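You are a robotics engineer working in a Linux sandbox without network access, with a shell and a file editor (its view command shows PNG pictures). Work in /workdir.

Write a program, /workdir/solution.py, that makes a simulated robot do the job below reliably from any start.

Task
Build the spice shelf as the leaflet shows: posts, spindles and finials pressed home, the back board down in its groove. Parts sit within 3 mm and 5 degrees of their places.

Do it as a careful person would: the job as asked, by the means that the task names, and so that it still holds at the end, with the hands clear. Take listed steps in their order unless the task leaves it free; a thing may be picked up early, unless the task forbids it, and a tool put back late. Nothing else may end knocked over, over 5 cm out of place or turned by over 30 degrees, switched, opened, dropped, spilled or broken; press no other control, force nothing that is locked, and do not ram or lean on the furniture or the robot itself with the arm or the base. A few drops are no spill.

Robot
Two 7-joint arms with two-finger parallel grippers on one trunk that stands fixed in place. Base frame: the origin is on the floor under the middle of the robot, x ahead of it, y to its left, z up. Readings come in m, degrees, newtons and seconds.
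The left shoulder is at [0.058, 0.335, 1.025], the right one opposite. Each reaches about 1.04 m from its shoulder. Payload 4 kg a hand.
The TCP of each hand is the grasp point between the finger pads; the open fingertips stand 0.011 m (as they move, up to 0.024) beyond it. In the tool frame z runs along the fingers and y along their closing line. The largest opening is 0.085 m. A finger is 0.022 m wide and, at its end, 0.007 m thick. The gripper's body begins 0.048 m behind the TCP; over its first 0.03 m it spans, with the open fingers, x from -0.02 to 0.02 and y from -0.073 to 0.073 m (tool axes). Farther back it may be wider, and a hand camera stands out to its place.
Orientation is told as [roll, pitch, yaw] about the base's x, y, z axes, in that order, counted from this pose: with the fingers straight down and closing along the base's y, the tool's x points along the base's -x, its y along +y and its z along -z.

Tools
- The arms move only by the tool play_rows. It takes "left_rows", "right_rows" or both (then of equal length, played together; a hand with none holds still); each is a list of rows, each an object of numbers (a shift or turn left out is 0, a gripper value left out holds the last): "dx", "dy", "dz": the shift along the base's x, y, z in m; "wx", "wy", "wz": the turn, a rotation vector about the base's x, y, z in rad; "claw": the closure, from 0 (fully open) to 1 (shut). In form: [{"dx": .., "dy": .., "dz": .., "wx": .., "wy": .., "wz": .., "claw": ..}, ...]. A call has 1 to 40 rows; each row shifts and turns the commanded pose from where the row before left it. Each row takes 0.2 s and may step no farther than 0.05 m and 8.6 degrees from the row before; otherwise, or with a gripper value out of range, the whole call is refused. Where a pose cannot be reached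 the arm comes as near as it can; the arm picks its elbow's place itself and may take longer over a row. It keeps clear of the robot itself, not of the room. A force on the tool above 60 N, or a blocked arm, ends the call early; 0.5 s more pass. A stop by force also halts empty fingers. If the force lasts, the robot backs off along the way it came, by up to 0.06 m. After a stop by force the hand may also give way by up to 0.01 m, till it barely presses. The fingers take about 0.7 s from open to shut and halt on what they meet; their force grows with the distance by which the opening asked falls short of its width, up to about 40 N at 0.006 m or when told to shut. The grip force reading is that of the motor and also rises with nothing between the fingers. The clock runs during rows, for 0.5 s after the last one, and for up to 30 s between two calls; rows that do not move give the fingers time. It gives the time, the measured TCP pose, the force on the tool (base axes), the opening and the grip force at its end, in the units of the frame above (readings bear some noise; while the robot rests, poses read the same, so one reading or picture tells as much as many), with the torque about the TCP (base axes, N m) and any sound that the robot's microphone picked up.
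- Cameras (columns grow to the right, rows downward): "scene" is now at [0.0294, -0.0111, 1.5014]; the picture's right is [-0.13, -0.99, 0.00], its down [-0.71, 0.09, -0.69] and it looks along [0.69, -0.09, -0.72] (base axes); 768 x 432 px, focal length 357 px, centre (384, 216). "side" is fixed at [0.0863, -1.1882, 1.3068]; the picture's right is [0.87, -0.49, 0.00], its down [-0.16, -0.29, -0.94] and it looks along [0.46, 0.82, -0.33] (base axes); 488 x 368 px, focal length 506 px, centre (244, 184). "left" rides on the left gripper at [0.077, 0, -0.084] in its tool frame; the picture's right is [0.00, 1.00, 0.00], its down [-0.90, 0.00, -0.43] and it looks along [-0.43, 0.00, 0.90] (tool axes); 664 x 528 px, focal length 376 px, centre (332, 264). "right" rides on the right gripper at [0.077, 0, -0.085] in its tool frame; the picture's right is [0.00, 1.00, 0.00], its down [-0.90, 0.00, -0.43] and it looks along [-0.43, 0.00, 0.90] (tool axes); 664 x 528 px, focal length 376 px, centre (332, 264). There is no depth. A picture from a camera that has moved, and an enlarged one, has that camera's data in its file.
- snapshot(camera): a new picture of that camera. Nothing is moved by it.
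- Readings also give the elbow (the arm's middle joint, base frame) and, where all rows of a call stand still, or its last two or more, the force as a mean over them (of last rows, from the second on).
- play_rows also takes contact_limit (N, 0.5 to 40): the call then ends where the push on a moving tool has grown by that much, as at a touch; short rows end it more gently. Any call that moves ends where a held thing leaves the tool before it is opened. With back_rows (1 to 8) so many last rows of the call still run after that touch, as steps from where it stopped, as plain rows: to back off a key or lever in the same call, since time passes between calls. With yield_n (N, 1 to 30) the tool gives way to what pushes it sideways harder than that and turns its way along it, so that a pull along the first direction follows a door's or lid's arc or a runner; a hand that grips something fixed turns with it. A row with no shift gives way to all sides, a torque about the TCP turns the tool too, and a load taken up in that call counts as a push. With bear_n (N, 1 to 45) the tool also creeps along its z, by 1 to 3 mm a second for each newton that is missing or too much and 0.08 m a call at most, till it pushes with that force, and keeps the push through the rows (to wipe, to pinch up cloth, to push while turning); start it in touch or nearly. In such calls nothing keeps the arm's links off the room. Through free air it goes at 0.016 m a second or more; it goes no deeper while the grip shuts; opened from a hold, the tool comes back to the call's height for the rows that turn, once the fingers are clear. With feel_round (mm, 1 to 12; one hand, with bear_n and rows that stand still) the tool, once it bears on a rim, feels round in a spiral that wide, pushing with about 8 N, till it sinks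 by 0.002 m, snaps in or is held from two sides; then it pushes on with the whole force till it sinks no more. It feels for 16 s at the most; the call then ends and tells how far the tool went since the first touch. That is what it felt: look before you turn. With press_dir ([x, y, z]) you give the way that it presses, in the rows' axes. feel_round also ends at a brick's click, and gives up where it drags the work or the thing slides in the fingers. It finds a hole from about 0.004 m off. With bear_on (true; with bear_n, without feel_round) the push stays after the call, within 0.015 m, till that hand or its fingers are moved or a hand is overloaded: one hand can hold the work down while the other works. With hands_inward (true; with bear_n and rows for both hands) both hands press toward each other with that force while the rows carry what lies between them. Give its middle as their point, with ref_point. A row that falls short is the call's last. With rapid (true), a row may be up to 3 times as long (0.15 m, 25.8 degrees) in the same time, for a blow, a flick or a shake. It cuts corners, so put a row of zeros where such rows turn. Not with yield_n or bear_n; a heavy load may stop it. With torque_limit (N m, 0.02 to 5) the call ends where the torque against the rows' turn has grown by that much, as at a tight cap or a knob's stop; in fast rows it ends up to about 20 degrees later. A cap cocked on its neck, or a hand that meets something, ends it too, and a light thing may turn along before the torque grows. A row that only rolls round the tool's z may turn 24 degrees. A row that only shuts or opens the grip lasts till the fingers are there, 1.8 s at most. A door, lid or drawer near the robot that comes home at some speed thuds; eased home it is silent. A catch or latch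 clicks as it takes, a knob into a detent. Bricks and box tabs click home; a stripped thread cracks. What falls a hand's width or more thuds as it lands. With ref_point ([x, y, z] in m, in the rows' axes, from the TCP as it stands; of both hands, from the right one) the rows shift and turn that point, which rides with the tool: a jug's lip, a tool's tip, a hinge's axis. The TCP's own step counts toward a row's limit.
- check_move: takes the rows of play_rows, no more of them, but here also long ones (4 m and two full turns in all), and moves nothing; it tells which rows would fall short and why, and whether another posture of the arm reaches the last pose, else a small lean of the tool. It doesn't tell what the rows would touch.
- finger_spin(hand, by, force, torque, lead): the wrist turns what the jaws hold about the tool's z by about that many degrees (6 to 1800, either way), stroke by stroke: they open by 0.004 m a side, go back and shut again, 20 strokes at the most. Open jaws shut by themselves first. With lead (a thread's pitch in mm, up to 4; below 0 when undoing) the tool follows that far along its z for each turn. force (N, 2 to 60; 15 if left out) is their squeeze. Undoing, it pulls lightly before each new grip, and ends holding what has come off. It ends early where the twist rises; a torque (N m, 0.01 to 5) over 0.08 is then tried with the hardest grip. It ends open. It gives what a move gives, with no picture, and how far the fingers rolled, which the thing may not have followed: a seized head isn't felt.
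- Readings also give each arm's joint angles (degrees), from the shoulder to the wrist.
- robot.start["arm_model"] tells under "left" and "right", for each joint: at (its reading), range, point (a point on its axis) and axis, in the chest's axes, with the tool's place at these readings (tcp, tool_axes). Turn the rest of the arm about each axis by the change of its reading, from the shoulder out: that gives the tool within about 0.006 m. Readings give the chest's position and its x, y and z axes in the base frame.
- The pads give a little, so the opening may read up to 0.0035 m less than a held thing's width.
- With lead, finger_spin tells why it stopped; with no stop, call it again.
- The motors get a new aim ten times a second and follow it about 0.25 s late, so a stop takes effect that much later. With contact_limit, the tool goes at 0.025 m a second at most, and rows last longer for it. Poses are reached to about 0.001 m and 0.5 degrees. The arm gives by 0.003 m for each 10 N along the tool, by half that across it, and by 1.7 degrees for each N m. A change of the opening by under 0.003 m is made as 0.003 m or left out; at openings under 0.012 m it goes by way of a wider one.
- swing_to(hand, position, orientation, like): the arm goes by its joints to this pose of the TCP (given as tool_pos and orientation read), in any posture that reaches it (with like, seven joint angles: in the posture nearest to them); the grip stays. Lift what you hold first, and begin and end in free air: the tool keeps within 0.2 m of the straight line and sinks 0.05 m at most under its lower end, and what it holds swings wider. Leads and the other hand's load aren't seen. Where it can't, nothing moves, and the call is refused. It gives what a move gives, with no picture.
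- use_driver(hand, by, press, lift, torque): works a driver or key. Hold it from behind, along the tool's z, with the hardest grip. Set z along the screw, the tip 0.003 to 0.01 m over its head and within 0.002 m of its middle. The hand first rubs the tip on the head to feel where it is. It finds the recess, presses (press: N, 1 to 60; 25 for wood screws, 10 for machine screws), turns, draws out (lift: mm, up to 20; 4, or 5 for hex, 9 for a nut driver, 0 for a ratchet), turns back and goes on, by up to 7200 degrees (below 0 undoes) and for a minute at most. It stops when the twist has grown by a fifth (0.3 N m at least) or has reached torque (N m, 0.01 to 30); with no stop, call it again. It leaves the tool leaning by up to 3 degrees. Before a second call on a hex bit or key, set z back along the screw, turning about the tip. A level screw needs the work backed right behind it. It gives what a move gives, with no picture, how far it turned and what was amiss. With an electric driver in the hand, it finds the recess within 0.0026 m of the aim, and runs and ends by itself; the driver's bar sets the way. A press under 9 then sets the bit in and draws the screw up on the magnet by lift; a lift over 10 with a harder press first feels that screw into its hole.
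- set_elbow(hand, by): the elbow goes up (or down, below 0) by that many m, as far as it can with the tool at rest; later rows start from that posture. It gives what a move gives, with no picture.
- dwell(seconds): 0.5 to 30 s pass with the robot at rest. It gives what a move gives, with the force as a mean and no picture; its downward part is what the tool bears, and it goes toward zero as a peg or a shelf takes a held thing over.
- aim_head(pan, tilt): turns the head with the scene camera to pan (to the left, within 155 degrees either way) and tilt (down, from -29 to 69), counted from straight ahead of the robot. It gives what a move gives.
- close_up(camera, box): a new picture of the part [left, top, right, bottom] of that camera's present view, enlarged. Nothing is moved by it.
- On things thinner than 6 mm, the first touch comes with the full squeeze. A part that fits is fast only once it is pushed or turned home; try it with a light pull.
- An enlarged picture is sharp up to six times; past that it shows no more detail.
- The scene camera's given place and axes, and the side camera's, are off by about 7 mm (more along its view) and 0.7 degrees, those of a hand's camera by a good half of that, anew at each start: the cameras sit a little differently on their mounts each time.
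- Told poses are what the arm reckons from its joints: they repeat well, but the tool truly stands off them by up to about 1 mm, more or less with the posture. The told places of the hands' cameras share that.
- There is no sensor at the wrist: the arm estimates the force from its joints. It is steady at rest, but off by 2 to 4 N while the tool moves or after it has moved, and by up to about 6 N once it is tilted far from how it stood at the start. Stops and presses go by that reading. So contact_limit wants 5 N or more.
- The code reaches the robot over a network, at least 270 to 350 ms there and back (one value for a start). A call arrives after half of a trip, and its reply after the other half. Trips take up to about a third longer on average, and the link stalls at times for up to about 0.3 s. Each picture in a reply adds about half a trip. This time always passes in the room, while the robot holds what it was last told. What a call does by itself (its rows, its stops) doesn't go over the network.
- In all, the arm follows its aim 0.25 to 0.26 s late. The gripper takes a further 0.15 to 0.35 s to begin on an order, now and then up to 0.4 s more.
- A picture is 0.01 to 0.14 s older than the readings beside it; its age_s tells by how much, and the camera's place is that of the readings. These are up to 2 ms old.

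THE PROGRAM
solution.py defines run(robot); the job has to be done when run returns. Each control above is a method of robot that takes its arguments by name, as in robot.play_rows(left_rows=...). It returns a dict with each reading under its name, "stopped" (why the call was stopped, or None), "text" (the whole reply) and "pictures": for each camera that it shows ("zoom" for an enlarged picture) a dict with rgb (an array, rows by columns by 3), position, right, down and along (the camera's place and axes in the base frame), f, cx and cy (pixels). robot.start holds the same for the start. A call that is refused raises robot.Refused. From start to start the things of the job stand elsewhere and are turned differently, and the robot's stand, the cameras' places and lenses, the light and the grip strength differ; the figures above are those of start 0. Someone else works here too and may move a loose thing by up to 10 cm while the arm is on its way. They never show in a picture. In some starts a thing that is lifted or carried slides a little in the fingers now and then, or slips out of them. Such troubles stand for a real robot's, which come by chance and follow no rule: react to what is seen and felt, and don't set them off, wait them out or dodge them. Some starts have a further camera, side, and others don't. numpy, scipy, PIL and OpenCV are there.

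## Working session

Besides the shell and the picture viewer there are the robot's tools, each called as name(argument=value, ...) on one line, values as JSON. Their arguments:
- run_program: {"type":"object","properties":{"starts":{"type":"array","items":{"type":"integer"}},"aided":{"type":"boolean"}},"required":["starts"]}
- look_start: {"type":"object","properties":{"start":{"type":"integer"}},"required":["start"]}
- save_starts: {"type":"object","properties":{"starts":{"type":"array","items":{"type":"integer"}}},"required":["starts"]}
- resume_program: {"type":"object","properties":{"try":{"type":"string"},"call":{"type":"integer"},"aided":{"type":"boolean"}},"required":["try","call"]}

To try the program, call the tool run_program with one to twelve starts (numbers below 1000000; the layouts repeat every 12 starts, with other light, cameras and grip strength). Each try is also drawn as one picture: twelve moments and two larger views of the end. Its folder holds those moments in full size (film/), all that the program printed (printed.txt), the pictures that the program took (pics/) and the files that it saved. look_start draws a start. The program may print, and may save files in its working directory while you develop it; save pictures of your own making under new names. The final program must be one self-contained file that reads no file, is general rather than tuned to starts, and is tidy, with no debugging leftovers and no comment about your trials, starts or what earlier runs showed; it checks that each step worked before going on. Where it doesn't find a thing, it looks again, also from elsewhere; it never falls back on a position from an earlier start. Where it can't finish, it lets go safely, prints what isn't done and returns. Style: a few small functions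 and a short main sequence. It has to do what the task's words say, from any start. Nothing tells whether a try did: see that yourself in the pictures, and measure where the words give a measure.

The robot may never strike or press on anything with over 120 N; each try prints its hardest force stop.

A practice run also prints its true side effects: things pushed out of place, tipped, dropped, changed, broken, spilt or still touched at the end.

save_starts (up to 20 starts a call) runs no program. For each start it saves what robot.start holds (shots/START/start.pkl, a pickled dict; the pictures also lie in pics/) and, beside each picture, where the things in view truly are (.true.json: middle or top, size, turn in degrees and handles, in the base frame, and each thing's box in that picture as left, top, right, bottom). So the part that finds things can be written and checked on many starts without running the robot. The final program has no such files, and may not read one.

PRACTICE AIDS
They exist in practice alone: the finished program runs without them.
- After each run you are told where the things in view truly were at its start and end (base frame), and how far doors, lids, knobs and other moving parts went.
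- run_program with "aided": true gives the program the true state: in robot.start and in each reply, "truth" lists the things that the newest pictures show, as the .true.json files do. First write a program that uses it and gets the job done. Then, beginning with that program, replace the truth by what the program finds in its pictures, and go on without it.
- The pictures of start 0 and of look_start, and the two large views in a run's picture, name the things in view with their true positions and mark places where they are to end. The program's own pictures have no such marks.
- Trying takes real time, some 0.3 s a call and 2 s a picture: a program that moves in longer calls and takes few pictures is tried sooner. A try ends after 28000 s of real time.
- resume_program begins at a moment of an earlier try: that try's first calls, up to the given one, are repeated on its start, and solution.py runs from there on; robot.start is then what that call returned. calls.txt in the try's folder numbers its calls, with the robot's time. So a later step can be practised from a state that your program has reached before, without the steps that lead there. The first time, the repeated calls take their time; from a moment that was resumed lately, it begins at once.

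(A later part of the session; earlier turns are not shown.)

run_program(starts=[300,301,302,303,304,305,306,307,308,309,310,311], aided=true)

```text
start 300: the program ran to its end; ended at 233 s after 86 calls; force stops 0; side effects: none; picture: runs/020_start300/film.png
truly, at the start (base frame, m): gallery rail middle [0.605, -0.13, 0.77], turned -90.0 degrees; arched back board middle [0.825, -0.13, 0.796], turned -90.0 degrees; turned spindle middle [0.675, 0.24, 0.786], turned -90.0 degrees; turned spindle middle [0.675, 0.194, 0.786], turned -90.0 degrees; turned spindle middle [0.675, 0.148, 0.786], turned -90.0 degrees; turned spindle middle [0.675, 0.102, 0.786], turned -90.0 degrees; turned spindle middle [0.75, 0.217, 0.786], turned -90.0 degrees; turned spindle middle [0.75, 0.171, 0.786], turned -90.0 degrees; turned spindle middle [0.75, 0.125, 0.786], turned -90.0 degrees; corner post middle [0.77, -0.358, 0.762], turned 177.0 degrees; brass finial middle [0.685, -0.37, 0.763], turned -143.0 degrees; corner post middle [0.825, -0.482, 0.762], turned -111.0 degrees; brass finial middle [0.511, -0.237, 0.75], turned 35.0 degrees; oak shelf board middle [0.715, -0.13, 0.761], turned -90.0 degrees; shelf kit board middle [0.715, -0.13, 0.756], turned -90.0 degrees
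truly, at the end (base frame, m): gallery rail middle [0.605, -0.13, 0.77], turned -90.0 degrees; arched back board middle [0.825, -0.13, 0.796], turned -90.0 degrees; turned spindle middle [0.675, 0.24, 0.786], turned -90.0 degrees; turned spindle middle [0.675, 0.194, 0.786], turned -90.0 degrees; turned spindle middle [0.675, 0.148, 0.786], turned -90.0 degrees; turned spindle middle [0.675, 0.102, 0.786], turned -90.0 degrees; turned spindle middle [0.75, 0.217, 0.786], turned -90.0 degrees; turned spindle middle [0.75, 0.171, 0.786], turned -90.0 degrees; turned spindle middle [0.75, 0.125, 0.786], turned -90.0 degrees; corner post middle [0.677, 0.032, 0.799], turned -101.0 degrees; brass finial middle [0.685, -0.37, 0.763], turned -143.0 degrees; corner post middle [1.062, -0.433, 0.75], turned 5.0 degrees; brass finial middle [0.511, -0.237, 0.75], turned 35.0 degrees; lettered mug middle [0.44, 0.895, 0.978], turned -38.0 degrees
truly, parts that move: laser bracket slides from 0 (shut) to 160 (open) mm: -0 at the start, -0 to -0 on the way, -0 at the end

start 301: the program ran to its end; ended at 587 s after 299 calls; force stops 0; side effects: none; picture: runs/020_start301/film.png
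truly, at the start (base frame, m): gallery rail middle [0.605, -0.03, 0.77], turned -90.0 degrees; arched back board middle [0.825, -0.03, 0.796], turned -90.0 degrees; turned spindle middle [0.675, 0.34, 0.786], turned -90.0 degrees; turned spindle middle [0.675, 0.294, 0.786], turned -90.0 degrees; turned spindle middle [0.675, 0.248, 0.786], turned -90.0 degrees; turned spindle middle [0.675, 0.202, 0.786], turned -90.0 degrees; turned spindle middle [0.75, 0.317, 0.786], turned -90.0 degrees; turned spindle middle [0.75, 0.271, 0.786], turned -90.0 degrees; turned spindle middle [0.75, 0.225, 0.786], turned -90.0 degrees; corner post middle [0.788, -0.261, 0.762], turned -67.0 degrees; brass finial middle [0.58, -0.295, 0.763], turned -64.0 degrees; corner post middle [0.831, -0.405, 0.762], turned 158.0 degrees; brass finial middle [0.73, -0.253, 0.763], turned 152.0 degrees; oak shelf board middle [0.715, -0.03, 0.761], turned -90.0 degrees; shelf kit board middle [0.715, -0.03, 0.756], turned -90.0 degrees
truly, at the end (base frame, m): gallery rail middle [0.678, -0.03, 0.821], turned -90.0 degrees; arched back board middle [0.753, -0.029, 0.804], turned -90.0 degrees; turned spindle middle [0.678, 0.051, 0.793], turned -151.0 degrees; turned spindle middle [0.678, -0.029, 0.793], turned -160.0 degrees; turned spindle middle [0.678, -0.109, 0.793], turned -152.0 degrees; turned spindle middle [0.678, -0.149, 0.793], turned 178.0 degrees; turned spindle middle [0.678, 0.091, 0.793], turned -159.0 degrees; turned spindle middle [0.678, 0.011, 0.793], turned -160.0 degrees; turned spindle middle [0.678, -0.069, 0.793], turned -159.0 degrees; corner post middle [0.678, 0.133, 0.799], turned -50.0 degrees; brass finial middle [0.678, 0.133, 0.839], turned -38.0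 degrees; corner post middle [0.678, -0.191, 0.799], turned 111.0 degrees; brass finial middle [0.678, -0.191, 0.839], turned -152.0 degrees; lettered mug middle [0.44, 0.995, 0.978], turned -38.0 degrees

start 302: the program ran to its end; ended at 878 s after 407 calls; force stops 0; side effects: none; picture: runs/020_start302/film.png
truly, at the start (base frame, m): gallery rail middle [0.605, -0.03, 0.77], turned -90.0 degrees; arched back board middle [0.825, -0.03, 0.796], turned -90.0 degrees; turned spindle middle [0.675, 0.34, 0.786], turned -90.0 degrees; turned spindle middle [0.675, 0.294, 0.786], turned -90.0 degrees; turned spindle middle [0.675, 0.248, 0.786], turned -90.0 degrees; turned spindle middle [0.675, 0.202, 0.786], turned -90.0 degrees; turned spindle middle [0.75, 0.317, 0.786], turned -90.0 degrees; turned spindle middle [0.75, 0.271, 0.786], turned -90.0 degrees; turned spindle middle [0.75, 0.225, 0.786], turned -90.0 degrees; corner post middle [0.737, -0.248, 0.762], turned 45.0 degrees; brass finial middle [0.517, -0.315, 0.75], turned -88.0 degrees; corner post middle [0.773, -0.434, 0.762], turned 141.0 degrees; brass finial middle [0.613, -0.292, 0.763], turned -148.0 degrees; oak shelf board middle [0.715, -0.03, 0.761], turned -90.0 degrees; shelf kit board middle [0.715, -0.03, 0.756], turned -90.0 degrees
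truly, at the end (base frame, m): gallery rail middle [0.676, -0.03, 0.821], turned -90.0 degrees; arched back board middle [0.751, -0.029, 0.804], turned -90.0 degrees; turned spindle middle [0.676, 0.01, 0.793], turned -130.0 degrees; turned spindle middle [0.676, -0.07, 0.793], turned -160.0 degrees; turned spindle middle [0.676, -0.15, 0.793], turned -150.0 degrees; turned spindle middle [0.675, 0.09, 0.793], turned 71.0 degrees; turned spindle middle [0.676, 0.051, 0.793], turned -132.0 degrees; turned spindle middle [0.676, -0.03, 0.793], turned -139.0 degrees; turned spindle middle [0.676, -0.11, 0.793], turned -150.0 degrees; corner post middle [0.676, 0.132, 0.799], turned 128.0 degrees; brass finial middle [0.676, -0.192, 0.839], turned 63.0 degrees; corner post middle [0.676, -0.192, 0.799], turned -14.0 degrees; brass finial middle [0.676, 0.132, 0.839], turned -113.0 degrees

start 303: the program ran to its end; ended at 647 s after 319 calls; force stops 0; side effects: none; picture: runs/020_start303/film.png
truly, at the start (base frame, m): gallery rail middle [0.605, -0.03, 0.77], turned -90.0 degrees; arched back board middle [0.825, -0.03, 0.796], turned -90.0 degrees; turned spindle middle [0.675, 0.34, 0.786], turned -90.0 degrees; turned spindle middle [0.675, 0.294, 0.786], turned -90.0 degrees; turned spindle middle [0.675, 0.248, 0.786], turned -90.0 degrees; turned spindle middle [0.675, 0.202, 0.786], turned -90.0 degrees; turned spindle middle [0.75, 0.317, 0.786], turned -90.0 degrees; turned spindle middle [0.75, 0.271, 0.786], turned -90.0 degrees; turned spindle middle [0.75, 0.225, 0.786], turned -90.0 degrees; corner post middle [0.773, -0.259, 0.762], turned 31.0 degrees; brass finial middle [0.592, -0.266, 0.763], turned -162.0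 degrees; corner post middle [0.788, -0.389, 0.762], turned 91.0 degrees; brass finial middle [0.703, -0.298, 0.763], turned 18.0 degrees; oak shelf board middle [0.715, -0.03, 0.761], turned -90.0 degrees; shelf kit board middle [0.715, -0.03, 0.756], turned -90.0 degrees
truly, at the end (base frame, m): gallery rail middle [0.678, -0.029, 0.821], turned -90.0 degrees; arched back board middle [0.754, -0.029, 0.804], turned -90.0 degrees; turned spindle middle [0.678, 0.051, 0.793], turned -150.0 degrees; turned spindle middle [0.678, -0.029, 0.793], turned -160.0 degrees; turned spindle middle [0.678, -0.109, 0.793], turned -151.0 degrees; turned spindle middle [0.678, -0.149, 0.793], turned 178.0 degrees; turned spindle middle [0.678, 0.091, 0.793], turned -160.0 degrees; turned spindle middle [0.678, 0.011, 0.793], turned -160.0 degrees; turned spindle middle [0.678, -0.069, 0.793], turned -160.0 degrees; corner post middle [0.678, 0.133, 0.799], turned 146.0 degrees; brass finial middle [0.678, 0.133, 0.839], turned -123.0 degrees; corner post middle [0.678, -0.191, 0.799], turned 149.0 degrees; brass finial middle [0.678, -0.191, 0.839], turned 23.0 degrees

start 304: the program ran to its end; ended at 858 s after 405 calls; force stops 0; side effects: none; picture: runs/020_start304/film.png
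truly, at the start (base frame, m): gallery rail middle [0.605, -0.03, 0.77], turned -90.0 degrees; arched back board middle [0.825, -0.03, 0.796], turned -90.0 degrees; turned spindle middle [0.675, 0.34, 0.786], turned -90.0 degrees; turned spindle middle [0.675, 0.294, 0.786], turned -90.0 degrees; turned spindle middle [0.675, 0.248, 0.786], turned -90.0 degrees; turned spindle middle [0.675, 0.202, 0.786], turned -90.0 degrees; turned spindle middle [0.75, 0.317, 0.786], turned -90.0 degrees; turned spindle middle [0.75, 0.271, 0.786], turned -90.0 degrees; turned spindle middle [0.75, 0.225, 0.786], turned -90.0 degrees; corner post middle [0.842, -0.239, 0.762], turned 142.0 degrees; brass finial middle [0.514, -0.22, 0.75], turned 90.0 degrees; corner post middle [0.785, -0.429, 0.762], turned 4.0 degrees; brass finial middle [0.646, -0.257, 0.763], turned 108.0 degrees; lettered mug middle [0.44, 0.995, 0.978], turned -38.0 degrees; oak shelf board middle [0.715, -0.03, 0.761], turned -90.0 degrees; shelf kit board middle [0.715, -0.03, 0.756], turned -90.0 degrees
truly, at the end (base frame, m): gallery rail middle [0.678, -0.029, 0.821], turned -90.0 degrees; arched back board middle [0.753, -0.029, 0.804], turned -90.0 degrees; turned spindle middle [0.677, 0.05, 0.793], turned -149.0 degrees; turned spindle middle [0.678, -0.03, 0.793], turned 177.0 degrees; turned spindle middle [0.678, -0.11, 0.793], turned -153.0 degrees; turned spindle middle [0.678, -0.15, 0.793], turned 178.0 degrees; turned spindle middle [0.677, 0.09, 0.793], turned 166.0 degrees; turned spindle middle [0.678, 0.01, 0.793], turned -65.0 degrees; turned spindle middle [0.678, -0.07, 0.793], turned -159.0 degrees; corner post middle [0.677, 0.132, 0.799], turned 161.0 degrees; brass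 finial middle [0.678, -0.192, 0.839], turned 158.0 degrees; corner post middle [0.678, -0.192, 0.799], turned 175.0 degrees; brass finial middle [0.677, 0.132, 0.839], turned 145.0 degrees; lettered mug middle [0.44, 0.995, 0.978], turned -38.0 degrees

start 305: the program ran to its end; ended at 665 s after 326 calls; force stops 0; side effects: none; picture: runs/020_start305/film.png
truly, at the start (base frame, m): gallery rail middle [0.52, 0.406, 0.77], turned -45.0 degrees; arched back board middle [0.675, 0.562, 0.796], turned -45.0 degrees; turned spindle middle [0.308, 0.718, 0.786], turned -45.0 degrees; turned spindle middle [0.34, 0.685, 0.786], turned -45.0 degrees; turned spindle middle [0.373, 0.653, 0.786], turned -45.0 degrees; turned spindle middle [0.405, 0.62, 0.786], turned -45.0 degrees; turned spindle middle [0.377, 0.754, 0.786], turned -45.0 degrees; turned spindle middle [0.41, 0.722, 0.786], turned -45.0 degrees; turned spindle middle [0.442, 0.689, 0.786], turned -45.0 degrees; corner post middle [0.856, 0.369, 0.762], turned 122.0 degrees; brass finial middle [0.692, 0.235, 0.763], turned 135.0 degrees; corner post middle [0.905, 0.345, 0.762], turned -154.0 degrees; brass finial middle [0.718, 0.315, 0.763], turned 54.0 degrees; oak shelf board middle [0.598, 0.484, 0.761], turned -45.0 degrees; shelf kit board middle [0.598, 0.484, 0.756], turned -45.0 degrees; spice shelf leaflet middle [0.876, 0.624, 0.873], turned -52.0 degrees
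truly, at the end (base frame, m): gallery rail middle [0.571, 0.458, 0.821], turned -45.0 degrees; arched back board middle [0.624, 0.512, 0.804], turned -45.0 degrees; turned spindle middle [0.514, 0.514, 0.793], turned -118.0 degrees; turned spindle middle [0.571, 0.458, 0.792], turned -148.0 degrees; turned spindle middle [0.628, 0.402, 0.793], turned -148.0 degrees; turned spindle middle [0.656, 0.373, 0.793], turned -62.0 degrees; turned spindle middle [0.486, 0.543, 0.793], turned -118.0 degrees; turned spindle middle [0.543, 0.486, 0.793], turned -140.0 degrees; turned spindle middle [0.599, 0.43, 0.792], turned -62.0 degrees; corner post middle [0.456, 0.572, 0.799], turned 69.0 degrees; brass finial middle [0.686, 0.344, 0.839], turned 150.0 degrees; corner post middle [0.686, 0.344, 0.799], turned -29.0 degrees; brass finial middle [0.456, 0.572, 0.839], turned 144.0 degrees; oak shelf board middle [0.598, 0.485, 0.761], turned -45.0 degrees; shelf kit board middle [0.598, 0.484, 0.756], turned -45.0 degrees

start 306: the program ran to its end; ended at 498 s after 237 calls; force stops 0; side effects: none; picture: runs/020_start306/film.png
truly, at the start (base frame, m): gallery rail middle [0.605, 0.02, 0.77], turned -90.0 degrees; arched back board middle [0.825, 0.02, 0.796], turned -90.0 degrees; turned spindle middle [0.675, 0.39, 0.786], turned -90.0 degrees; turned spindle middle [0.675, 0.344, 0.786], turned -90.0 degrees; turned spindle middle [0.675, 0.298, 0.786], turned -90.0 degrees; turned spindle middle [0.675, 0.252, 0.786], turned -90.0 degrees; turned spindle middle [0.75, 0.367, 0.786], turned -90.0 degrees; turned spindle middle [0.75, 0.321, 0.786], turned -90.0 degrees; turned spindle middle [0.75, 0.275, 0.786], turned -90.0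 degrees; corner post middle [0.84, -0.182, 0.762], turned -32.0 degrees; brass finial middle [0.584, -0.2, 0.763], turned -177.0 degrees; corner post middle [0.761, -0.362, 0.762], turned 52.0 degrees; brass finial middle [0.622, -0.21, 0.763], turned 71.0 degrees; oak shelf board middle [0.715, 0.02, 0.761], turned -90.0 degrees; shelf kit board middle [0.715, 0.02, 0.756], turned -90.0 degrees
truly, at the end (base frame, m): gallery rail middle [0.636, 0.02, 0.763], turned -90.0 degrees; arched back board middle [0.825, 0.02, 0.796], turned -90.0 degrees; turned spindle middle [0.678, 0.1, 0.793], turned -162.0 degrees; turned spindle middle [0.678, 0.02, 0.793], turned -160.0 degrees; turned spindle middle [0.678, -0.06, 0.793], turned -160.0 degrees; turned spindle middle [0.678, -0.1, 0.793], turned -141.0 degrees; turned spindle middle [0.678, 0.14, 0.793], turned -159.0 degrees; turned spindle middle [0.678, 0.06, 0.793], turned -159.0 degrees; turned spindle middle [0.678, -0.02, 0.793], turned -160.0 degrees; corner post middle [0.678, 0.182, 0.799], turned -155.0 degrees; brass finial middle [0.584, -0.2, 0.763], turned -177.0 degrees; corner post middle [0.678, -0.142, 0.799], turned 122.0 degrees; brass finial middle [0.622, -0.21, 0.763], turned 71.0 degrees

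start 307: the program ran to its end; ended at 502 s after 272 calls; force stops 0; side effects: none; picture: runs/020_start307/film.png
truly, at the start (base frame, m): gallery rail middle [0.52, 0.406, 0.77], turned -45.0 degrees; arched back board middle [0.675, 0.562, 0.796], turned -45.0 degrees; turned spindle middle [0.308, 0.718, 0.786], turned -45.0 degrees; turned spindle middle [0.34, 0.685, 0.786], turned -45.0 degrees; turned spindle middle [0.373, 0.653, 0.786], turned -45.0 degrees; turned spindle middle [0.405, 0.62, 0.786], turned -45.0 degrees; turned spindle middle [0.377, 0.754, 0.786], turned -45.0 degrees; turned spindle middle [0.41, 0.722, 0.786], turned -45.0 degrees; turned spindle middle [0.442, 0.689, 0.786], turned -45.0 degrees; corner post middle [0.845, 0.38, 0.762], turned -149.0 degrees; brass finial middle [0.695, 0.269, 0.763], turned 133.0 degrees; corner post middle [0.926, 0.263, 0.762], turned -149.0 degrees; brass finial middle [0.691, 0.21, 0.763], turned -1.0 degrees; oak shelf board middle [0.598, 0.484, 0.761], turned -45.0 degrees; shelf kit board middle [0.598, 0.484, 0.756], turned -45.0 degrees
truly, at the end (base frame, m): gallery rail middle [0.571, 0.458, 0.821], turned -45.0 degrees; arched back board middle [0.624, 0.512, 0.804], turned -45.0 degrees; turned spindle middle [0.514, 0.515, 0.793], turned -117.0 degrees; turned spindle middle [0.571, 0.458, 0.793], turned -147.0 degrees; turned spindle middle [0.628, 0.402, 0.793], turned -148.0 degrees; turned spindle middle [0.656, 0.373, 0.793], turned -62.0 degrees; turned spindle middle [0.486, 0.543, 0.793], turned -117.0 degrees; turned spindle middle [0.543, 0.486, 0.793], turned -148.0 degrees; turned spindle middle [0.599, 0.43, 0.793], turned -63.0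 degrees; corner post middle [0.456, 0.573, 0.799], turned -20.0 degrees; brass finial middle [0.456, 0.573, 0.839], turned -175.0 degrees; corner post middle [0.686, 0.344, 0.799], turned -140.0 degrees; brass finial middle [0.686, 0.344, 0.839], turned 12.0 degrees; oak shelf board middle [0.598, 0.485, 0.761], turned -45.0 degrees; shelf kit board middle [0.598, 0.484, 0.756], turned -45.0 degrees
truly, parts that move: laser bracket slides from 0 (shut) to 160 (open) mm: -0 at the start, -0 to -0 on the way, -0 at the end

start 308: the program ran to its end; ended at 579 s after 290 calls; force stops 0; side effects: none; picture: runs/020_start308/film.png
truly, at the start (base frame, m): gallery rail middle [0.605, -0.08, 0.77], turned -90.0 degrees; arched back board middle [0.825, -0.08, 0.796], turned -90.0 degrees; turned spindle middle [0.675, 0.29, 0.786], turned -90.0 degrees; turned spindle middle [0.675, 0.244, 0.786], turned -90.0 degrees; turned spindle middle [0.675, 0.198, 0.786], turned -90.0 degrees; turned spindle middle [0.675, 0.152, 0.786], turned -90.0 degrees; turned spindle middle [0.75, 0.267, 0.786], turned -90.0 degrees; turned spindle middle [0.75, 0.221, 0.786], turned -90.0 degrees; turned spindle middle [0.75, 0.175, 0.786], turned -90.0 degrees; corner post middle [0.84, -0.38, 0.762], turned 162.0 degrees; brass finial middle [0.597, -0.281, 0.763], turned -70.0 degrees; corner post middle [0.807, -0.411, 0.762], turned -127.0 degrees; brass finial middle [0.705, -0.315, 0.763], turned -178.0 degrees; oak shelf board middle [0.715, -0.08, 0.761], turned -90.0 degrees; shelf kit board middle [0.715, -0.08, 0.756], turned -90.0 degrees
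truly, at the end (base frame, m): gallery rail middle [0.678, -0.079, 0.821], turned -90.0 degrees; arched back board middle [0.753, -0.079, 0.804], turned -90.0 degrees; turned spindle middle [0.677, 0.0, 0.793], turned -129.0 degrees; turned spindle middle [0.678, -0.08, 0.793], turned -161.0 degrees; turned spindle middle [0.678, -0.16, 0.793], turned -151.0 degrees; turned spindle middle [0.678, -0.2, 0.793], turned -178.0 degrees; turned spindle middle [0.677, 0.04, 0.793], turned -147.0 degrees; turned spindle middle [0.677, -0.04, 0.793], turned -159.0 degrees; turned spindle middle [0.678, -0.12, 0.793], turned -149.0 degrees; corner post middle [0.677, 0.082, 0.799], turned 173.0 degrees; brass finial middle [0.677, 0.082, 0.839], turned -38.0 degrees; corner post middle [0.678, -0.242, 0.799], turned -91.0 degrees; brass finial middle [0.678, -0.242, 0.839], turned -171.0 degrees; lettered mug middle [0.44, 0.945, 0.978], turned -38.0 degrees; water bottle middle [0.581, 0.964, 1.046], turned 20.0 degrees; water bottle cap middle [0.581, 0.964, 1.168], turned 20.0 degrees

start 309: the program ran to its end; ended at 557 s after 252 calls; force stops 0; side effects: none; picture: runs/020_start309/film.png
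truly, at the start (base frame, m): gallery rail middle [0.605, -0.03, 0.77], turned -90.0 degrees; arched back board middle [0.825, -0.03, 0.796], turned -90.0 degrees; turned spindle middle [0.675, 0.34, 0.786], turned -90.0 degrees; turned spindle middle [0.675, 0.294, 0.786], turned -90.0 degrees; turned spindle middle [0.675, 0.248, 0.786], turned -90.0 degrees; turned spindle middle [0.675, 0.202, 0.786], turned -90.0 degrees; turned spindle middle [0.75, 0.317, 0.786], turned -90.0 degrees; turned spindle middle [0.75, 0.271, 0.786], turned -90.0 degrees; turned spindle middle [0.75, 0.225, 0.786], turned -90.0 degrees; corner post middle [0.815, -0.225, 0.762], turned 169.0 degrees; brass finial middle [0.521, -0.019, 0.75], turned -111.0 degrees; corner post middle [0.782, -0.35, 0.762], turned -146.0 degrees; brass finial middle [0.67, -0.36, 0.763], turned -90.0 degrees; oak shelf board middle [0.715, -0.03, 0.761], turned -90.0 degrees; shelf kit board middle [0.715, -0.03, 0.756], turned -90.0 degrees
truly, at the end (base frame, m): gallery rail middle [0.605, -0.03, 0.77], turned -90.0 degrees; arched back board middle [0.825, -0.03, 0.796], turned -90.0 degrees; turned spindle middle [0.678, 0.05, 0.793], turned -150.0 degrees; turned spindle middle [0.678, -0.03, 0.793], turned -148.0 degrees; turned spindle middle [0.678, -0.11, 0.793], turned -151.0 degrees; turned spindle middle [0.678, -0.15, 0.793], turned 178.0 degrees; turned spindle middle [0.679, 0.195, 0.787], turned -163.0 degrees; turned spindle middle [0.678, 0.01, 0.793], turned -160.0 degrees; turned spindle middle [0.678, -0.07, 0.793], turned -160.0 degrees; corner post middle [0.678, 0.132, 0.799], turned -70.0 degrees; brass finial middle [0.521, -0.019, 0.75], turned -111.0 degrees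; corner post middle [0.678, -0.192, 0.799], turned 146.0 degrees; brass finial middle [0.67, -0.36, 0.763], turned -90.0 degrees; lettered mug middle [0.44, 0.995, 0.978], turned -38.0 degrees

start 310: the program ran to its end; ended at 585 s after 308 calls; force stops 0; side effects: none; picture: runs/020_start310/film.png
truly, at the start (base frame, m): gallery rail middle [0.605, -0.03, 0.77], turned -90.0 degrees; arched back board middle [0.825, -0.03, 0.796], turned -90.0 degrees; turned spindle middle [0.675, 0.34, 0.786], turned -90.0 degrees; turned spindle middle [0.675, 0.294, 0.786], turned -90.0 degrees; turned spindle middle [0.675, 0.248, 0.786], turned -90.0 degrees; turned spindle middle [0.675, 0.202, 0.786], turned -90.0 degrees; turned spindle middle [0.75, 0.317, 0.786], turned -90.0 degrees; turned spindle middle [0.75, 0.271, 0.786], turned -90.0 degrees; turned spindle middle [0.75, 0.225, 0.786], turned -90.0 degrees; corner post middle [0.739, -0.259, 0.762], turned 30.0 degrees; brass finial middle [0.576, -0.281, 0.763], turned 103.0 degrees; corner post middle [0.814, -0.345, 0.762], turned 154.0 degrees; brass finial middle [0.633, -0.299, 0.763], turned -27.0 degrees; oak shelf board middle [0.715, -0.03, 0.761], turned -90.0 degrees; shelf kit board middle [0.715, -0.03, 0.756], turned -90.0 degrees
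truly, at the end (base frame, m): gallery rail middle [0.678, -0.03, 0.821], turned -90.0 degrees; arched back board middle [0.754, -0.029, 0.804], turned -90.0 degrees; turned spindle middle [0.678, 0.051, 0.793], turned -150.0 degrees; turned spindle middle [0.678, -0.029, 0.793], turned -160.0 degrees; turned spindle middle [0.678, -0.109, 0.793], turned -152.0 degrees; turned spindle middle [0.678, -0.149, 0.793], turned 177.0 degrees; turned spindle middle [0.678, 0.091, 0.793], turned -160.0 degrees; turned spindle middle [0.678, 0.011, 0.793], turned -160.0 degrees; turned spindle middle [0.678, -0.069, 0.793], turned -160.0 degrees; corner post middle [0.678, 0.133, 0.799], turned -37.0 degrees; brass finial middle [0.678, 0.133, 0.839], turned 140.0 degrees; corner post middle [0.678, -0.191, 0.799], turned -124.0 degrees; brass finial middle [0.678, -0.191, 0.839], turned -23.0 degrees; lettered mug middle [0.44, 0.995, 0.978], turned -38.0 degrees
truly, parts that move: laser bracket slides from 0 (shut) to 160 (open) mm: -0 at the start, -0 to -0 on the way, -0 at the end

start 311: the program ran to its end; ended at 658 s after 343 calls; force stops 0; side effects: none; picture: runs/020_start311/film.png
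truly, at the start (base frame, m): gallery rail middle [0.605, -0.03, 0.77], turned -90.0 degrees; arched back board middle [0.825, -0.03, 0.796], turned -90.0 degrees; turned spindle middle [0.675, 0.34, 0.786], turned -90.0 degrees; turned spindle middle [0.675, 0.294, 0.786], turned -90.0 degrees; turned spindle middle [0.675, 0.248, 0.786], turned -90.0 degrees; turned spindle middle [0.675, 0.202, 0.786], turned -90.0 degrees; turned spindle middle [0.75, 0.317, 0.786], turned -90.0 degrees; turned spindle middle [0.75, 0.271, 0.786], turned -90.0 degrees; turned spindle middle [0.75, 0.225, 0.786], turned -90.0 degrees; corner post middle [0.798, -0.221, 0.762], turned -112.0 degrees; brass finial middle [0.597, -0.288, 0.763], turned 7.0 degrees; corner post middle [0.768, -0.416, 0.762], turned 6.0 degrees; brass finial middle [0.619, -0.242, 0.763], turned -147.0 degrees
truly, at the end (base frame, m): gallery rail middle [0.678, -0.03, 0.821], turned -90.0 degrees; arched back board middle [0.754, -0.029, 0.804], turned -90.0 degrees; turned spindle middle [0.678, 0.051, 0.793], turned -150.0 degrees; turned spindle middle [0.678, -0.029, 0.793], turned -160.0 degrees; turned spindle middle [0.678, -0.109, 0.793], turned -152.0 degrees; turned spindle middle [0.678, -0.149, 0.793], turned 179.0 degrees; turned spindle middle [0.678, 0.091, 0.793], turned -160.0 degrees; turned spindle middle [0.678, 0.011, 0.793], turned -160.0 degrees; turned spindle middle [0.678, -0.069, 0.793], turned -160.0 degrees; corner post middle [0.678, 0.133, 0.799], turned -155.0 degrees; brass finial middle [0.678, -0.192, 0.839], turned 9.0 degrees; corner post middle [0.678, -0.192, 0.799], turned 55.0 degrees; brass finial middle [0.678, 0.133, 0.839], turned -116.0 degrees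; lettered mug middle [0.44, 0.995, 0.978], turned -38.0 degrees
truly, parts that move: laser bracket slides from 0 (shut) to 160 (open) mm: -0 at the start, -0 to -0 on the way, -0 at the end
```

```bash
cd /workdir && for s in 300 306 309; do echo == $s; ./lg.sh runs/020_start$s | cut -c1-330 | tail -22; done
```

```text
== 300
follow [-2.1 0.3] -0.0;SEEN 7 post None [54 -228 -8] err [-2 1 -1] 0
pr 5.0 [58 -231 -8] [-0.74 0.67 0];follow [2.9 0.3] -0.01;SNAP
pr relay 7.4 [107 -348 -8] [0.51 -0.86 0];SEEN 15 post False [110 -352 -8] err [12 8 -1] 0
pr relay 7.4 [94 -354 -8] [0.51 -0.86 0];shift [-13 -6.4 0]
pr relay 7.3 [94 -354 -8] [0.51 -0.86 0];DROP t 156.9 p [76.2 -354.2 41.4] left the tool;holes 0;holes 0;follow [-3.9 -0.4] -0.01;holes 0;holes 0;follow [0.4 -1.6] -0.01;holes 0;holes 0;holes 0;holes 0;Stopped: no post can be found. Not done: the corner posts, the spindles, the rail, the finials, the back board.
== 306

pr relay 10.7 [121 -200 -8] [0.9 -0.43 0]
pr 3.1 [-80 -300 -8] [-0.1 1 0];follow [-0 -1.6] -0.08;touch [0.6 -0 10.4];feel r t 125.0 p [-53.2 149.5 38.5] F [-0 1.8 1.4] w 18.8 [-0.0012, -0.0017, -0.0076] stopped in row 10 : sank;SNAP
pr relay 7.9 [41 -383 -8] [0.99 0.16 0];shift [-0.4 11.1 0]
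pr relay 7.9 [40 -372 -8] [0.99 0.16 0]
pr 3.2 [-70 -370 -8] [0.02 1 0];SNAP
sl 1.5 [-40 232 16];follow [-0.2 1.8] 0.13;SNAP
sl 0.7 [-40 278 16];touch [-0.1 0.1 6.8];SNAP
sl 0.7 [35 255 16];touch [-0.1 -0.5 6.6];SNAP
sl 0.7 [-40 324 16];SNAP
sl 0.7 [35 301 16];SNAP
sl 0.6 [-40 370 16];SNAP
sl 0.7 [35 347 16];SNAP
rl 0.8 [-110 0 0];rail holes 6;DROP t 492.5 p [-42.4 1.9 98.9] left the tool;Stopped: a part slipped out of the fingers. Not done: the rail, the finials, the back board.
== 309

pr relay 7.9 [102 -200 -8] [-0.37 0.93 0]
pr 3.2 [-70 -230 -8] [-0.13 0.99 0];shift [8 1.4 0]
pr 3.2 [-62 -229 -8] [-0.13 0.99 0];SNAP
pr relay 7.7 [66 -315 -8] [0.09 -1 0];shift [2.9 0 0]
pr 3.2 [-70 -230 -8] [0.13 -0.99 0];SNAP
sr 1.2 [-40 232 16];SNAP
sr 1.3 [-40 278 16];SNAP
sl 1.3 [35 255 16];touch [0.2 -0.3 6.7];SNAP
sl 0.7 [-40 324 16];SNAP
sl 0.7 [35 301 16];SNAP
sl 0.6 [-40 370 16];SNAP
sl 0.7 [35 347 16];DROP t 443.6 p [-38.4 184.8 121.2] left the tool;holes 0;holes 0;SEEN 44 spindle None [-20 237 -2] err [17 12 -19] 96
sl relay 12.3 [-20 236 -2] [0.85 0.35 -0.39];SEEN 45 spindle False [-20 237 -2] err [17 12 -19] 96;SEEN 46 spindle False [-20 237 -2] err [17 12 -19] 96;holes 0;holes 0;holes 0;holes 0;holes 0;holes 0;holes 0;holes 0;holes 0;holes 0;holes 0;holes 0;Stopped: no spindle can be found. Not done: the spindles, the rail, the finials, 
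```

```bash
cd /workdir && for s in 302 304 305 311 303; do echo == $s; ./lg.sh runs/020_start$s | cut -c1-260 | grep -v '^.. [0-9.]* \[[^]]*\]\( \[[^]]*\]\)\?;SNAP$'; done
```

```text
== 302

pr relay 8.9 [17 -219 -8] [0.99 0.1 0]
pr 4.3 [-100 -200 -8] [-0.65 0.76 0];SEEN 9 post False [-103 -196 -8] err [14 9 0] 0
pr 4.3 [-113 -209 -8] [-0.7 0.72 0];shift [-12.8 -9.4 0]
pr 4.3 [-113 -209 -8] [-0.7 0.72 0]
pr 4.3 [-113 -209 -8] [-0.7 0.72 0];follow [-1.8 1.2] 0.13;touch [-0.1 -0.2 6.1];SNAP
pr 3.2 [63 -405 -8] [-0.98 0.19 0];shift [0.3 9.8 0]
sr 1.2 [-40 232 16];DROP t 230.4 p [-89.8 -92.2 125.6] left the tool
sl 0.7 [35 347 16];touch [-0 0.3 6.8];feel l t 473.3 p [-43.5 81.3 33.8] F [15.1 -4.6 5.1] w 12.9 [-0.0042, 0.0, -0.0002];SNAP
sr DRAG 38.5 [-94 -100 -11] [-0.09 -1 0];stroke [12 -1.1 0] [0.7 -0.1 2.4];follow [-3.5 -0.5] 0.0
sr DRAG 6.8 [-87 -99 -11] [-0.09 -1 0];stroke [0.5 6 0] [-0.2 -0.7 -0.3]
sr relay 13.6 [-86 -98 -11] [-0.09 -1 0]
sr 6.1 [-100 -190 -11] [-0.32 -0.95 0];shift [4.3 -3 0]
sr 6.2 [-96 -193 -11] [-0.37 -0.93 0];touch [1.5 -0.5 11.1];feel r t 606.9 p [-57.2 123.4 52.2] F [-1.5 0 0.5] w 12.6 [0.0, 0.0032, -0.0092] stopped in row 10 : sank;SNAP;follow [1.5 0.3] 0.05
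rr 0.8 [-110 0 0];rail holes 6;rail holes 2;in hand [0.1 -0.1 0.2] [0.02 -0 -0.3];pressed [-0.1 0.5 0.3] False
fr relay 8.5 [-199 -285 -20] [1 0.08 0]
fr 1.9 [-102 -262 -7];play r t 709.4 p [-38.4 161.5 88.5] F [-2.2 -1.5 1] w 20.0 heard: pop;pressed [0.4 0.2 0.3] False
fl 0.8 [-38 162 68];tamp [-0 0.3 1.4];tamped [-0.5 -0.1 1.5] False
fr 5.8 [-70 -370 -8] [-0.11 -0.99 0];DROP t 770.8 p [-59.6 -308.3 82.8] left the tool;follow [0.8 -1.7] 0.0
fr 5.2 [-82 -303 -8] [-0.47 -0.88 0];SNAP;board [109.7 -0.2 -18] [0 0 0.11];lean 7.499999999999999
br 6.0 [110 -0 22] [-0.13 0 0.99];flat [0.1 0.1 -0.8];wall 0.6;depth [37 1.1 -10.2] [0.1 0.54 -0.03];The shelf is built.
== 304

pr relay 7.0 [67 -404 -8] [0.55 0.83 0]
sl 0.7 [35 301 16];DROP t 320.4 p [14.1 255.5 127.3] left the tool;SEEN 29 spindle None [35 347 16] err [1 -6 -1] -13;SEEN 29 spindle None [35 327 1] err [1 3 -12] 37;SEEN 29 spindle None [-136 385 -11] err [-95 15 -27] 90
sl 5.3 [-136 384 -11] [-0.07 1 0];SEEN 30 spindle False [-136 385 -11] err [-95 15 -27] 90;SEEN 31 spindle False [-136 385 -11] err [-95 15 -27] 90
sl 6.4 [35 327 1] [0.05 1 0];SEEN 32 spindle False [35 327 1] err [1 3 -12] 37;SEEN 33 spindle True [35 326 1] err [0 2 -12] 37
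sl 6.4 [35 325 1] [-0 1 0];touch [-0.2 -0.7 6.3];feel l t 409.7 p [-52.6 49.1 28.7] F [3.3 2 6.2] w 12.5 [0.0019, -0.004, -0.0021];pressed [-2.9 -2.1 -3.7] False
sl 1.0 [-38 40 22];SEEN 37 spindle False [-38 40 22] err [27 -7 22] -123;SEEN 38 spindle False [-38 40 22] err [27 -7 22] -123;SEEN 39 spindle None [-67 49 3] err [-2 2 3] -20
sr relay 10.4 [-67 49 4] [-0.79 0.58 -0.22];SEEN 40 spindle True [-69 48 3] err [-4 2 3] -21
sr 5.3 [-80 -300 -11] [0.01 -1 0];shift [0.7 4.9 0];SNAP
sl 0.7 [35 347 16];DROP t 559.4 p [-18.3 228.4 116.9] left the tool
sl DRAG 4.2 [-8 226 -11] [-0.07 -1 0];stroke [23.9 -1.7 0] [1 -0.3 3.9];SEEN 51 spindle None [-135 385 -11] err [-141 160 1] 0
sl relay 10.6 [6 225 -11] [-0.08 -1 0];shift [7 29.3 0]
sl relay 13.3 [13 254 -11] [-0.03 -1 0]
sl 5.9 [-100 200 -11] [-0.73 -0.69 0];shift [-2.1 3.1 0];SNAP
rl 1.0 [-110 0 0];rail holes 4;rail holes 2;in hand [0 0.1 -0] [-0.01 -0 0];pressed [0.1 -0.1 0.2] False
fr relay 9.2 [-202 -190 -20] [0.99 -0.12 0]
fr 5.3 [-80 -300 -8] [0.01 -1 0];SNAP;board [109.1 0.3 -18] [0 0 -0.1];lean 7.250000000000001
br 7.7 [109 0 22] [-0.13 0 0.99];flat [0.7 0.4 -0.5];wall 2.0;depth [37.1 2 -9.8] [0.3 0.31 0.15];The shelf is built.
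== 305

pl relay 9.7 [96 -266 -8] [0.93 0.38 0]
pl 3.0 [-100 -300 -8] [0.44 0.9 0];shift [7.8 -3.6 0]
pl 3.3 [124 -318 -8] [-0.96 0.29 0];shift [-28.2 4.8 0]
pl relay 7.2 [96 -313 -8] [-0.98 0.22 0]
pl 3.2 [-100 -300 -8] [-1 -0.07 0];DROP t 148.9 p [-116.8 -296.5 65.7] left the tool;holes 0;holes 0
pl 3.2 [-97 -301 -8] [-1 -0.07 0];follow [1.5 0.6] 0.03;touch [-0.4 0 3.4];SNAP
sl 0.6 [35 301 16];DROP t 351.9 p [-3.7 196.3 116.9] left the tool
sl relay 9.4 [11 215 -5] [0.1 -0.96 0.27]
sl 5.2 [100 240 -11] [0.06 1 0];shift [-0.3 -3.9 0];SNAP
rl 0.7 [-110 0 0];rail holes 7;rail holes 4;in hand [0 -0.4 0.6] [-0.23 0 -0.07];pressed [-0 -0.2 -0.3] False
fl 1.3 [-34 -205 -7];touch [-0.3 0.7 4.2];play l t 559.8 p [-33.7 161.4 89.2] F [-0.1 1.7 2.8] w 19.7 heard: pop;feel l t 564.8 p [-33.7 160.8 90.3] F [-0.7 1.3 1.6] w 19.7 [0.0009, -0.0005, 0.0013] stopped in row 10 : sank;SNAP
fl 1.2 [-110 -243 -7];SNAP;board [109.2 -0.1 -18] [0 0 -0.16];lean 0.0
bl 0.2 [109 -0 21];flat [0.5 -0.6 12.7];wall 3.1;depth [39.5 0.1 -10] [-1 -0.5 0.03];The shelf is built.
== 311

pr relay 7.9 [80 -186 -8] [0.37 -0.93 0]
pr relay 6.5 [48 -385 -8] [0.97 -0.23 0];shift [1.3 10.4 0]
pr relay 6.5 [49 -375 -8] [0.97 -0.23 0]
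pr 3.2 [-70 -370 -8] [0.11 0.99 0];shift [-6.8 -0.4 0]
pr 3.2 [-77 -370 -8] [0.11 0.99 0];touch [0.3 -0.3 7.1];SNAP
sr 1.2 [-40 232 16]
sr 1.2 [-40 231 16];touch [-0.1 -0.1 7.7];SNAP
sl 0.7 [-40 324 16];touch [0.1 -0.4 6.9];feel l t 364.1 p [-41.9 2.8 33.9] F [1.8 -2.5 1.6] w 12.8 [-0.0024, 0.002, 0.0001] stopped in row 10 : sank;SNAP
rl 1.0 [-110 0 0];rail holes 5;rail holes 2;in hand [0.1 0.1 0.1] [0.05 -0.29 0.05];pressed [-0.2 -0.5 0] False
fr 1.7 [-118 -258 -7];play r t 573.1 p [-34.9 -161.8 84.7] F [0.4 1.3 1.1] w 20.0 heard: pop;pressed [-0 -0.4 -0.8] False
fr 0.3 [-38 -162 68];tamp [0.6 0.6 1.2];tamped [-0.6 0.5 1.3] False;board [108.9 -0 -18] [0 0 0.02];lean 7.250000000000001
br 6.1 [108 -0 22] [-0.13 0 0.99];flat [0.4 -0.4 -0.2];wall 1.3;depth [37.2 1.6 -10.1] [0.2 0.28 -0.03];The shelf is built.
== 303

pr relay 6.7 [53 -229 -8] [1 -0.03 0]
pr 3.1 [-80 -300 -8] [-0.01 1 0];SEEN 9 post False [-80 -295 -8] err [13 1 -1] 0
pr 3.1 [-93 -301 -8] [-0.01 1 0];shift [-12.8 -0.7 0]
pr relay 6.8 [69 -362 -8] [0.78 0.62 0]
pr 3.2 [-70 -370 -8] [0.11 0.99 0];shift [-3 0.8 0];touch [0.3 -0.3 7.2];SNAP
sr 1.2 [-40 232 16]
rl 0.9 [-110 0 0];rail holes 5;rail holes 3;in hand [0.1 0.2 0.3] [0.63 0.19 0.35];pressed [0 -0.1 0] False
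fr 1.7 [-12 -268 -7];SNAP;board [108.9 0.4 -18] [0 0 0.01];lean 7.499999999999999
br 7.7 [109 0 22] [-0.13 0 0.99];flat [-0.3 0.9 -0.5];wall 1.7;depth [37.4 1.6 -10.1] [0.3 0.15 -0.12];The shelf is built.
```

```bash
cd /workdir && grep -n -B12 -A6 DROPPED runs/020_start300/log.txt | cut -c1-260 | tail -24; ls runs/020_start300 runs/020_start300/v | head -50 | tr '\n' ' '; cat vv.py; grep -A3 'DROPPED' runs/020_start30[2459]/log.txt -h | grep DROPPED | cut -c1-330; grep -h DROPPED runs/020_start306/log.txt | cut -c1-400
```

```text
129-    play r t 142.8 p [ 107.7 -349.6  129.2] off [-0.1  0.  -0. ] [-0. -0. -0.] F [ 1.   0.9 -1.3] w 31.5 q [ -2  63   0  36  28  67 -65]
130-PLAN post right relay w20 cost 7.3 part [  94. -354.   -8.] [ 0.51 -0.86  0.  ] 
131-   pick p[  95 -356   10] tilt 30 az -59 cam az -59 z 0.5 | place p[ -89 -338   10] tilt 30 az 76 cam az 76 z 0.5 | hold [-39.6   0.   -2. ]
132-    grip r t 146.6 p [ 107.7 -349.7  129. ] off [-0.  -0.1 -0.2] [0. 0. 0.] F [ 1.   0.8 -1.3] w 31.5 q [ -2  63   0  36  28  67 -65]
133-    play r t 148.7 p [  94.9 -356.3   60.7] off [-0.2 -0.1  0.6] [0.1 0.2 0.2] F [-0.4  0.  -1.1] w 31.5 q [ -2  64   2  46  28  56 -70]
134-    view 18 | post [  98 -360   -7] tilt 90
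135-      q post [  94.  -354.4   -8. ] [ 0.51 -0.86  0.  ] 0.88 0.52
136-  shift [ 0.2 -0.3  0. ]
137-    play r t 151.0 p [  95.5 -356.6   39.7] off [ 0.3 -0.1 -0.4] [ 0.1 -0.  -0.2] F [-0.9  0.9 -0.5] w 31.5 q [ -1  66   2  47  28  54 -72]
138-    play r t 153.4 p [  95.4 -356.8    9.8] off [ 0.2 -0.3 -0.3] [-0.3 -0.  -0.2] F [-0.1  0.4  0.3] w 31.5 q [ -1  68   3  47  29  52 -73]
139-    grip r t 155.0 p [  95.5 -356.8   10. ] off [ 0.1 -0.   0.2] [0. 0. 0.] F [-0.1  0.4  0.3] w 19.6 q [ -1  68   3  47  29  52 -73]
140-  took 19.6 [-40.    0.   -2.4]
141:    play DROPPED r t 156.9 p [  76.2 -354.2   41.4] off [-19.2   2.7  31.6] [ 2.3  6.1 13.5] F [-0.8  1.5 -0.7] w 0.0 q [ -6  62  -5  52  30  52 -56] stopped in row 5 (right hand): the held thing left the tool; the commanded pose is now the measured one
142-    grip r t 158.4 p [  76.1 -354.3   41.6] off [-0.1 -0.1  0.2] [ 0.1  0.1 -0.1] F [-0.9  1.5 -0.3] w 12.0 q [ -6  62  -5  52  30  52 -56]
143-    play r t 160.4 p [  75.5 -354.   111.6] off [-0.6  0.3  0. ] [-0. -0.  0.] F [-0.6  0.3 -1. ] w 12.0 q [ -6  58  -6  48  28  60 -52]
144-    play r t 163.5 p [  45.6 -347.3  190.7] off [ 0.3  0.4 -0.2] [ 0.   0.2 -0. ] F [-0.9  0.6  0.8] w 12.0 q [-23  46 -24  63  23  51 -13]
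145-    grip r t 165.6 p [  45.6 -347.3  190.5] off [ 0.   0.  -0.2] [0.  0.1 0. ] F [-0.8  0.6  0.8] w 85.1 q [-23  46 -24  63  23  51 -13]
146-    view 19
147-  holes 0
runs/020_start300: calls.txt film film.png log.txt pics printed.txt solution.py v  runs/020_start300/v: 001.pkl 002.pkl 003.pkl 004.pkl 005.pkl 006.pkl 007.pkl 008.pkl 009.pkl 010.pkl 011.pkl 012.pkl 013.pkl 014.note 014.pkl 015.pkl 016.pkl 017.pkl 018.pkl 019.pkl 020.pkl 021.pkl 022.pkl 023.pkl 024.pkl 025.pkl 026.pkl 027.pkl 028.pkl exec(open('/workdir/tl.py').read())
def loadv(run,n):
    d,side,kit,mount,pose,w,T=pickle.load(open(f'/workdir/runs/{run}/v/{n:03d}.pkl','rb'))
    v=mkview(d);v.side,v.kit,v.mount,v.tool,v.w,v.T=side,kit,mount,pose,w,T
    if v.tray_tint is not None and len(v.tray_tint)==2:
        if (run,side) not in _L:
            for m in range(1,200):
                d,s,k,mo,*_=pickle.load(open(f'/workdir/runs/{run}/v/{m:03d}.pkl','rb'))
                if s==side: break
            u=mkview(d);u.pose=inverse(kit)@u.told@mount;P=grid((-.095,-.15),(-.07,.15),TRAY,.003)
            _L[run,side]=np.median(u.sample(u.project(P),tints(u.rgb))[u.shows(P)],0)[0]
        v.tray_tint=np.r_[_L[run,side],v.tray_tint]
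    return v
_L={}
if __name__=='__main__':
    cols,scale=int(sys.argv[1]),float(sys.argv[2]);ims=[]
    for a in sys.argv[3:]:
        run,ns=a.split(':')
        for n in ns.split(','):
            v=loadv(run,int(n));im=cv2.resize(v.rgb.astype(np.uint8),(int(664*scale),int(528*scale)),interpolation=cv2.INTER_AREA)
            cv2.putText(im,f'{run[-7:]}:{n}',(4,14),0,.45,(255,255,0),1);ims.append(im)
    tile(ims,cols,'/workdir/pics/vv.png')
    play DROPPED r t 230.4 p [-89.8 -92.2 125.6] off [ -49.1 -319.4  101.4] [ -0.9   1.3 -88. ] F [-1.9  1.9 -2.7] w 0.0 q [  2  47 -50  91  73  61 -97] heard: thud stopped in row 22 (right hand): the held thing left the tool; the commanded pose is now the measured one
    play DROPPED r t 770.8 p [ -59.6 -308.3   82.8] off [10.1 77.1 74.7] [ -7.5  46.5 -28.3] F [-2.1 -0.2  0.3] w 0.0 q [-30  64 -18  59 -31  78  63] stopped in row 12 (right hand): the held thing left the tool; the commanded pose is now the measured one
    play DROPPED l t 320.4 p [ 14.1 255.5 127.3] off [-18.5 -43.5 101.1] [  0.    1.2 -13.1] F [1.6 1.2 1.9] w 0.0 q [  6  53 -12  53  15  68 -35] stopped in row 9 (left hand): the held thing left the tool; the commanded pose is now the measured one
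    play DROPPED l t 559.4 p [-18.3 228.4 116.9] off [ -51.6 -118.9   90.5] [  0.4   1.5 -43.2] F [0.4 0.3 0.7] w 0.0 q [ 8 49 -4 61 -2 63 34] heard: thud stopped in row 11 (left hand): the held thing left the tool; the commanded pose is now the measured one
    play DROPPED l t 148.9 p [-116.8 -296.5   65.7] off [ 3.2  4.5 60.8] [ 4.2  2.  -2. ] F [-0.9  2.2 -1.8] w 0.0 q [  50   66   32   73   41   48 -110] stopped in row 4 (left hand): the held thing left the tool; the commanded pose is now the measured one
    play DROPPED l t 351.9 p [ -3.7 196.3 116.9] off [ -38.1 -103.4   90.4] [  0.4  -0.2 -44.7] F [ 1.3  1.1 -0.9] w 0.0 q [-29  34  11  92  -7  55   2] stopped in row 11 (left hand): the held thing left the tool; the commanded pose is now the measured one
    play DROPPED l t 443.6 p [-38.4 184.8 121.2] off [ -69.6 -161.9   95.1] [  0.5   1.3 -59.4] F [-2.7 -0.3  1.4] w 0.0 q [ -2  52 -34  61  22  66  33] heard: thud stopped in row 14 (left hand): the held thing left the tool; the commanded pose is now the measured one
    play DROPPED l t 492.5 p [-42.4   1.9  98.9] off [68.6 -1.1 85.9] [ 0.3 -0.2 -0.2] F [-0.5 -1.  -0.8] w 0.0 q [ 10  64 -41  43  28  76  54] stopped in row 7 (left hand): the held thing left the tool; the commanded pose is now the measured one
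```

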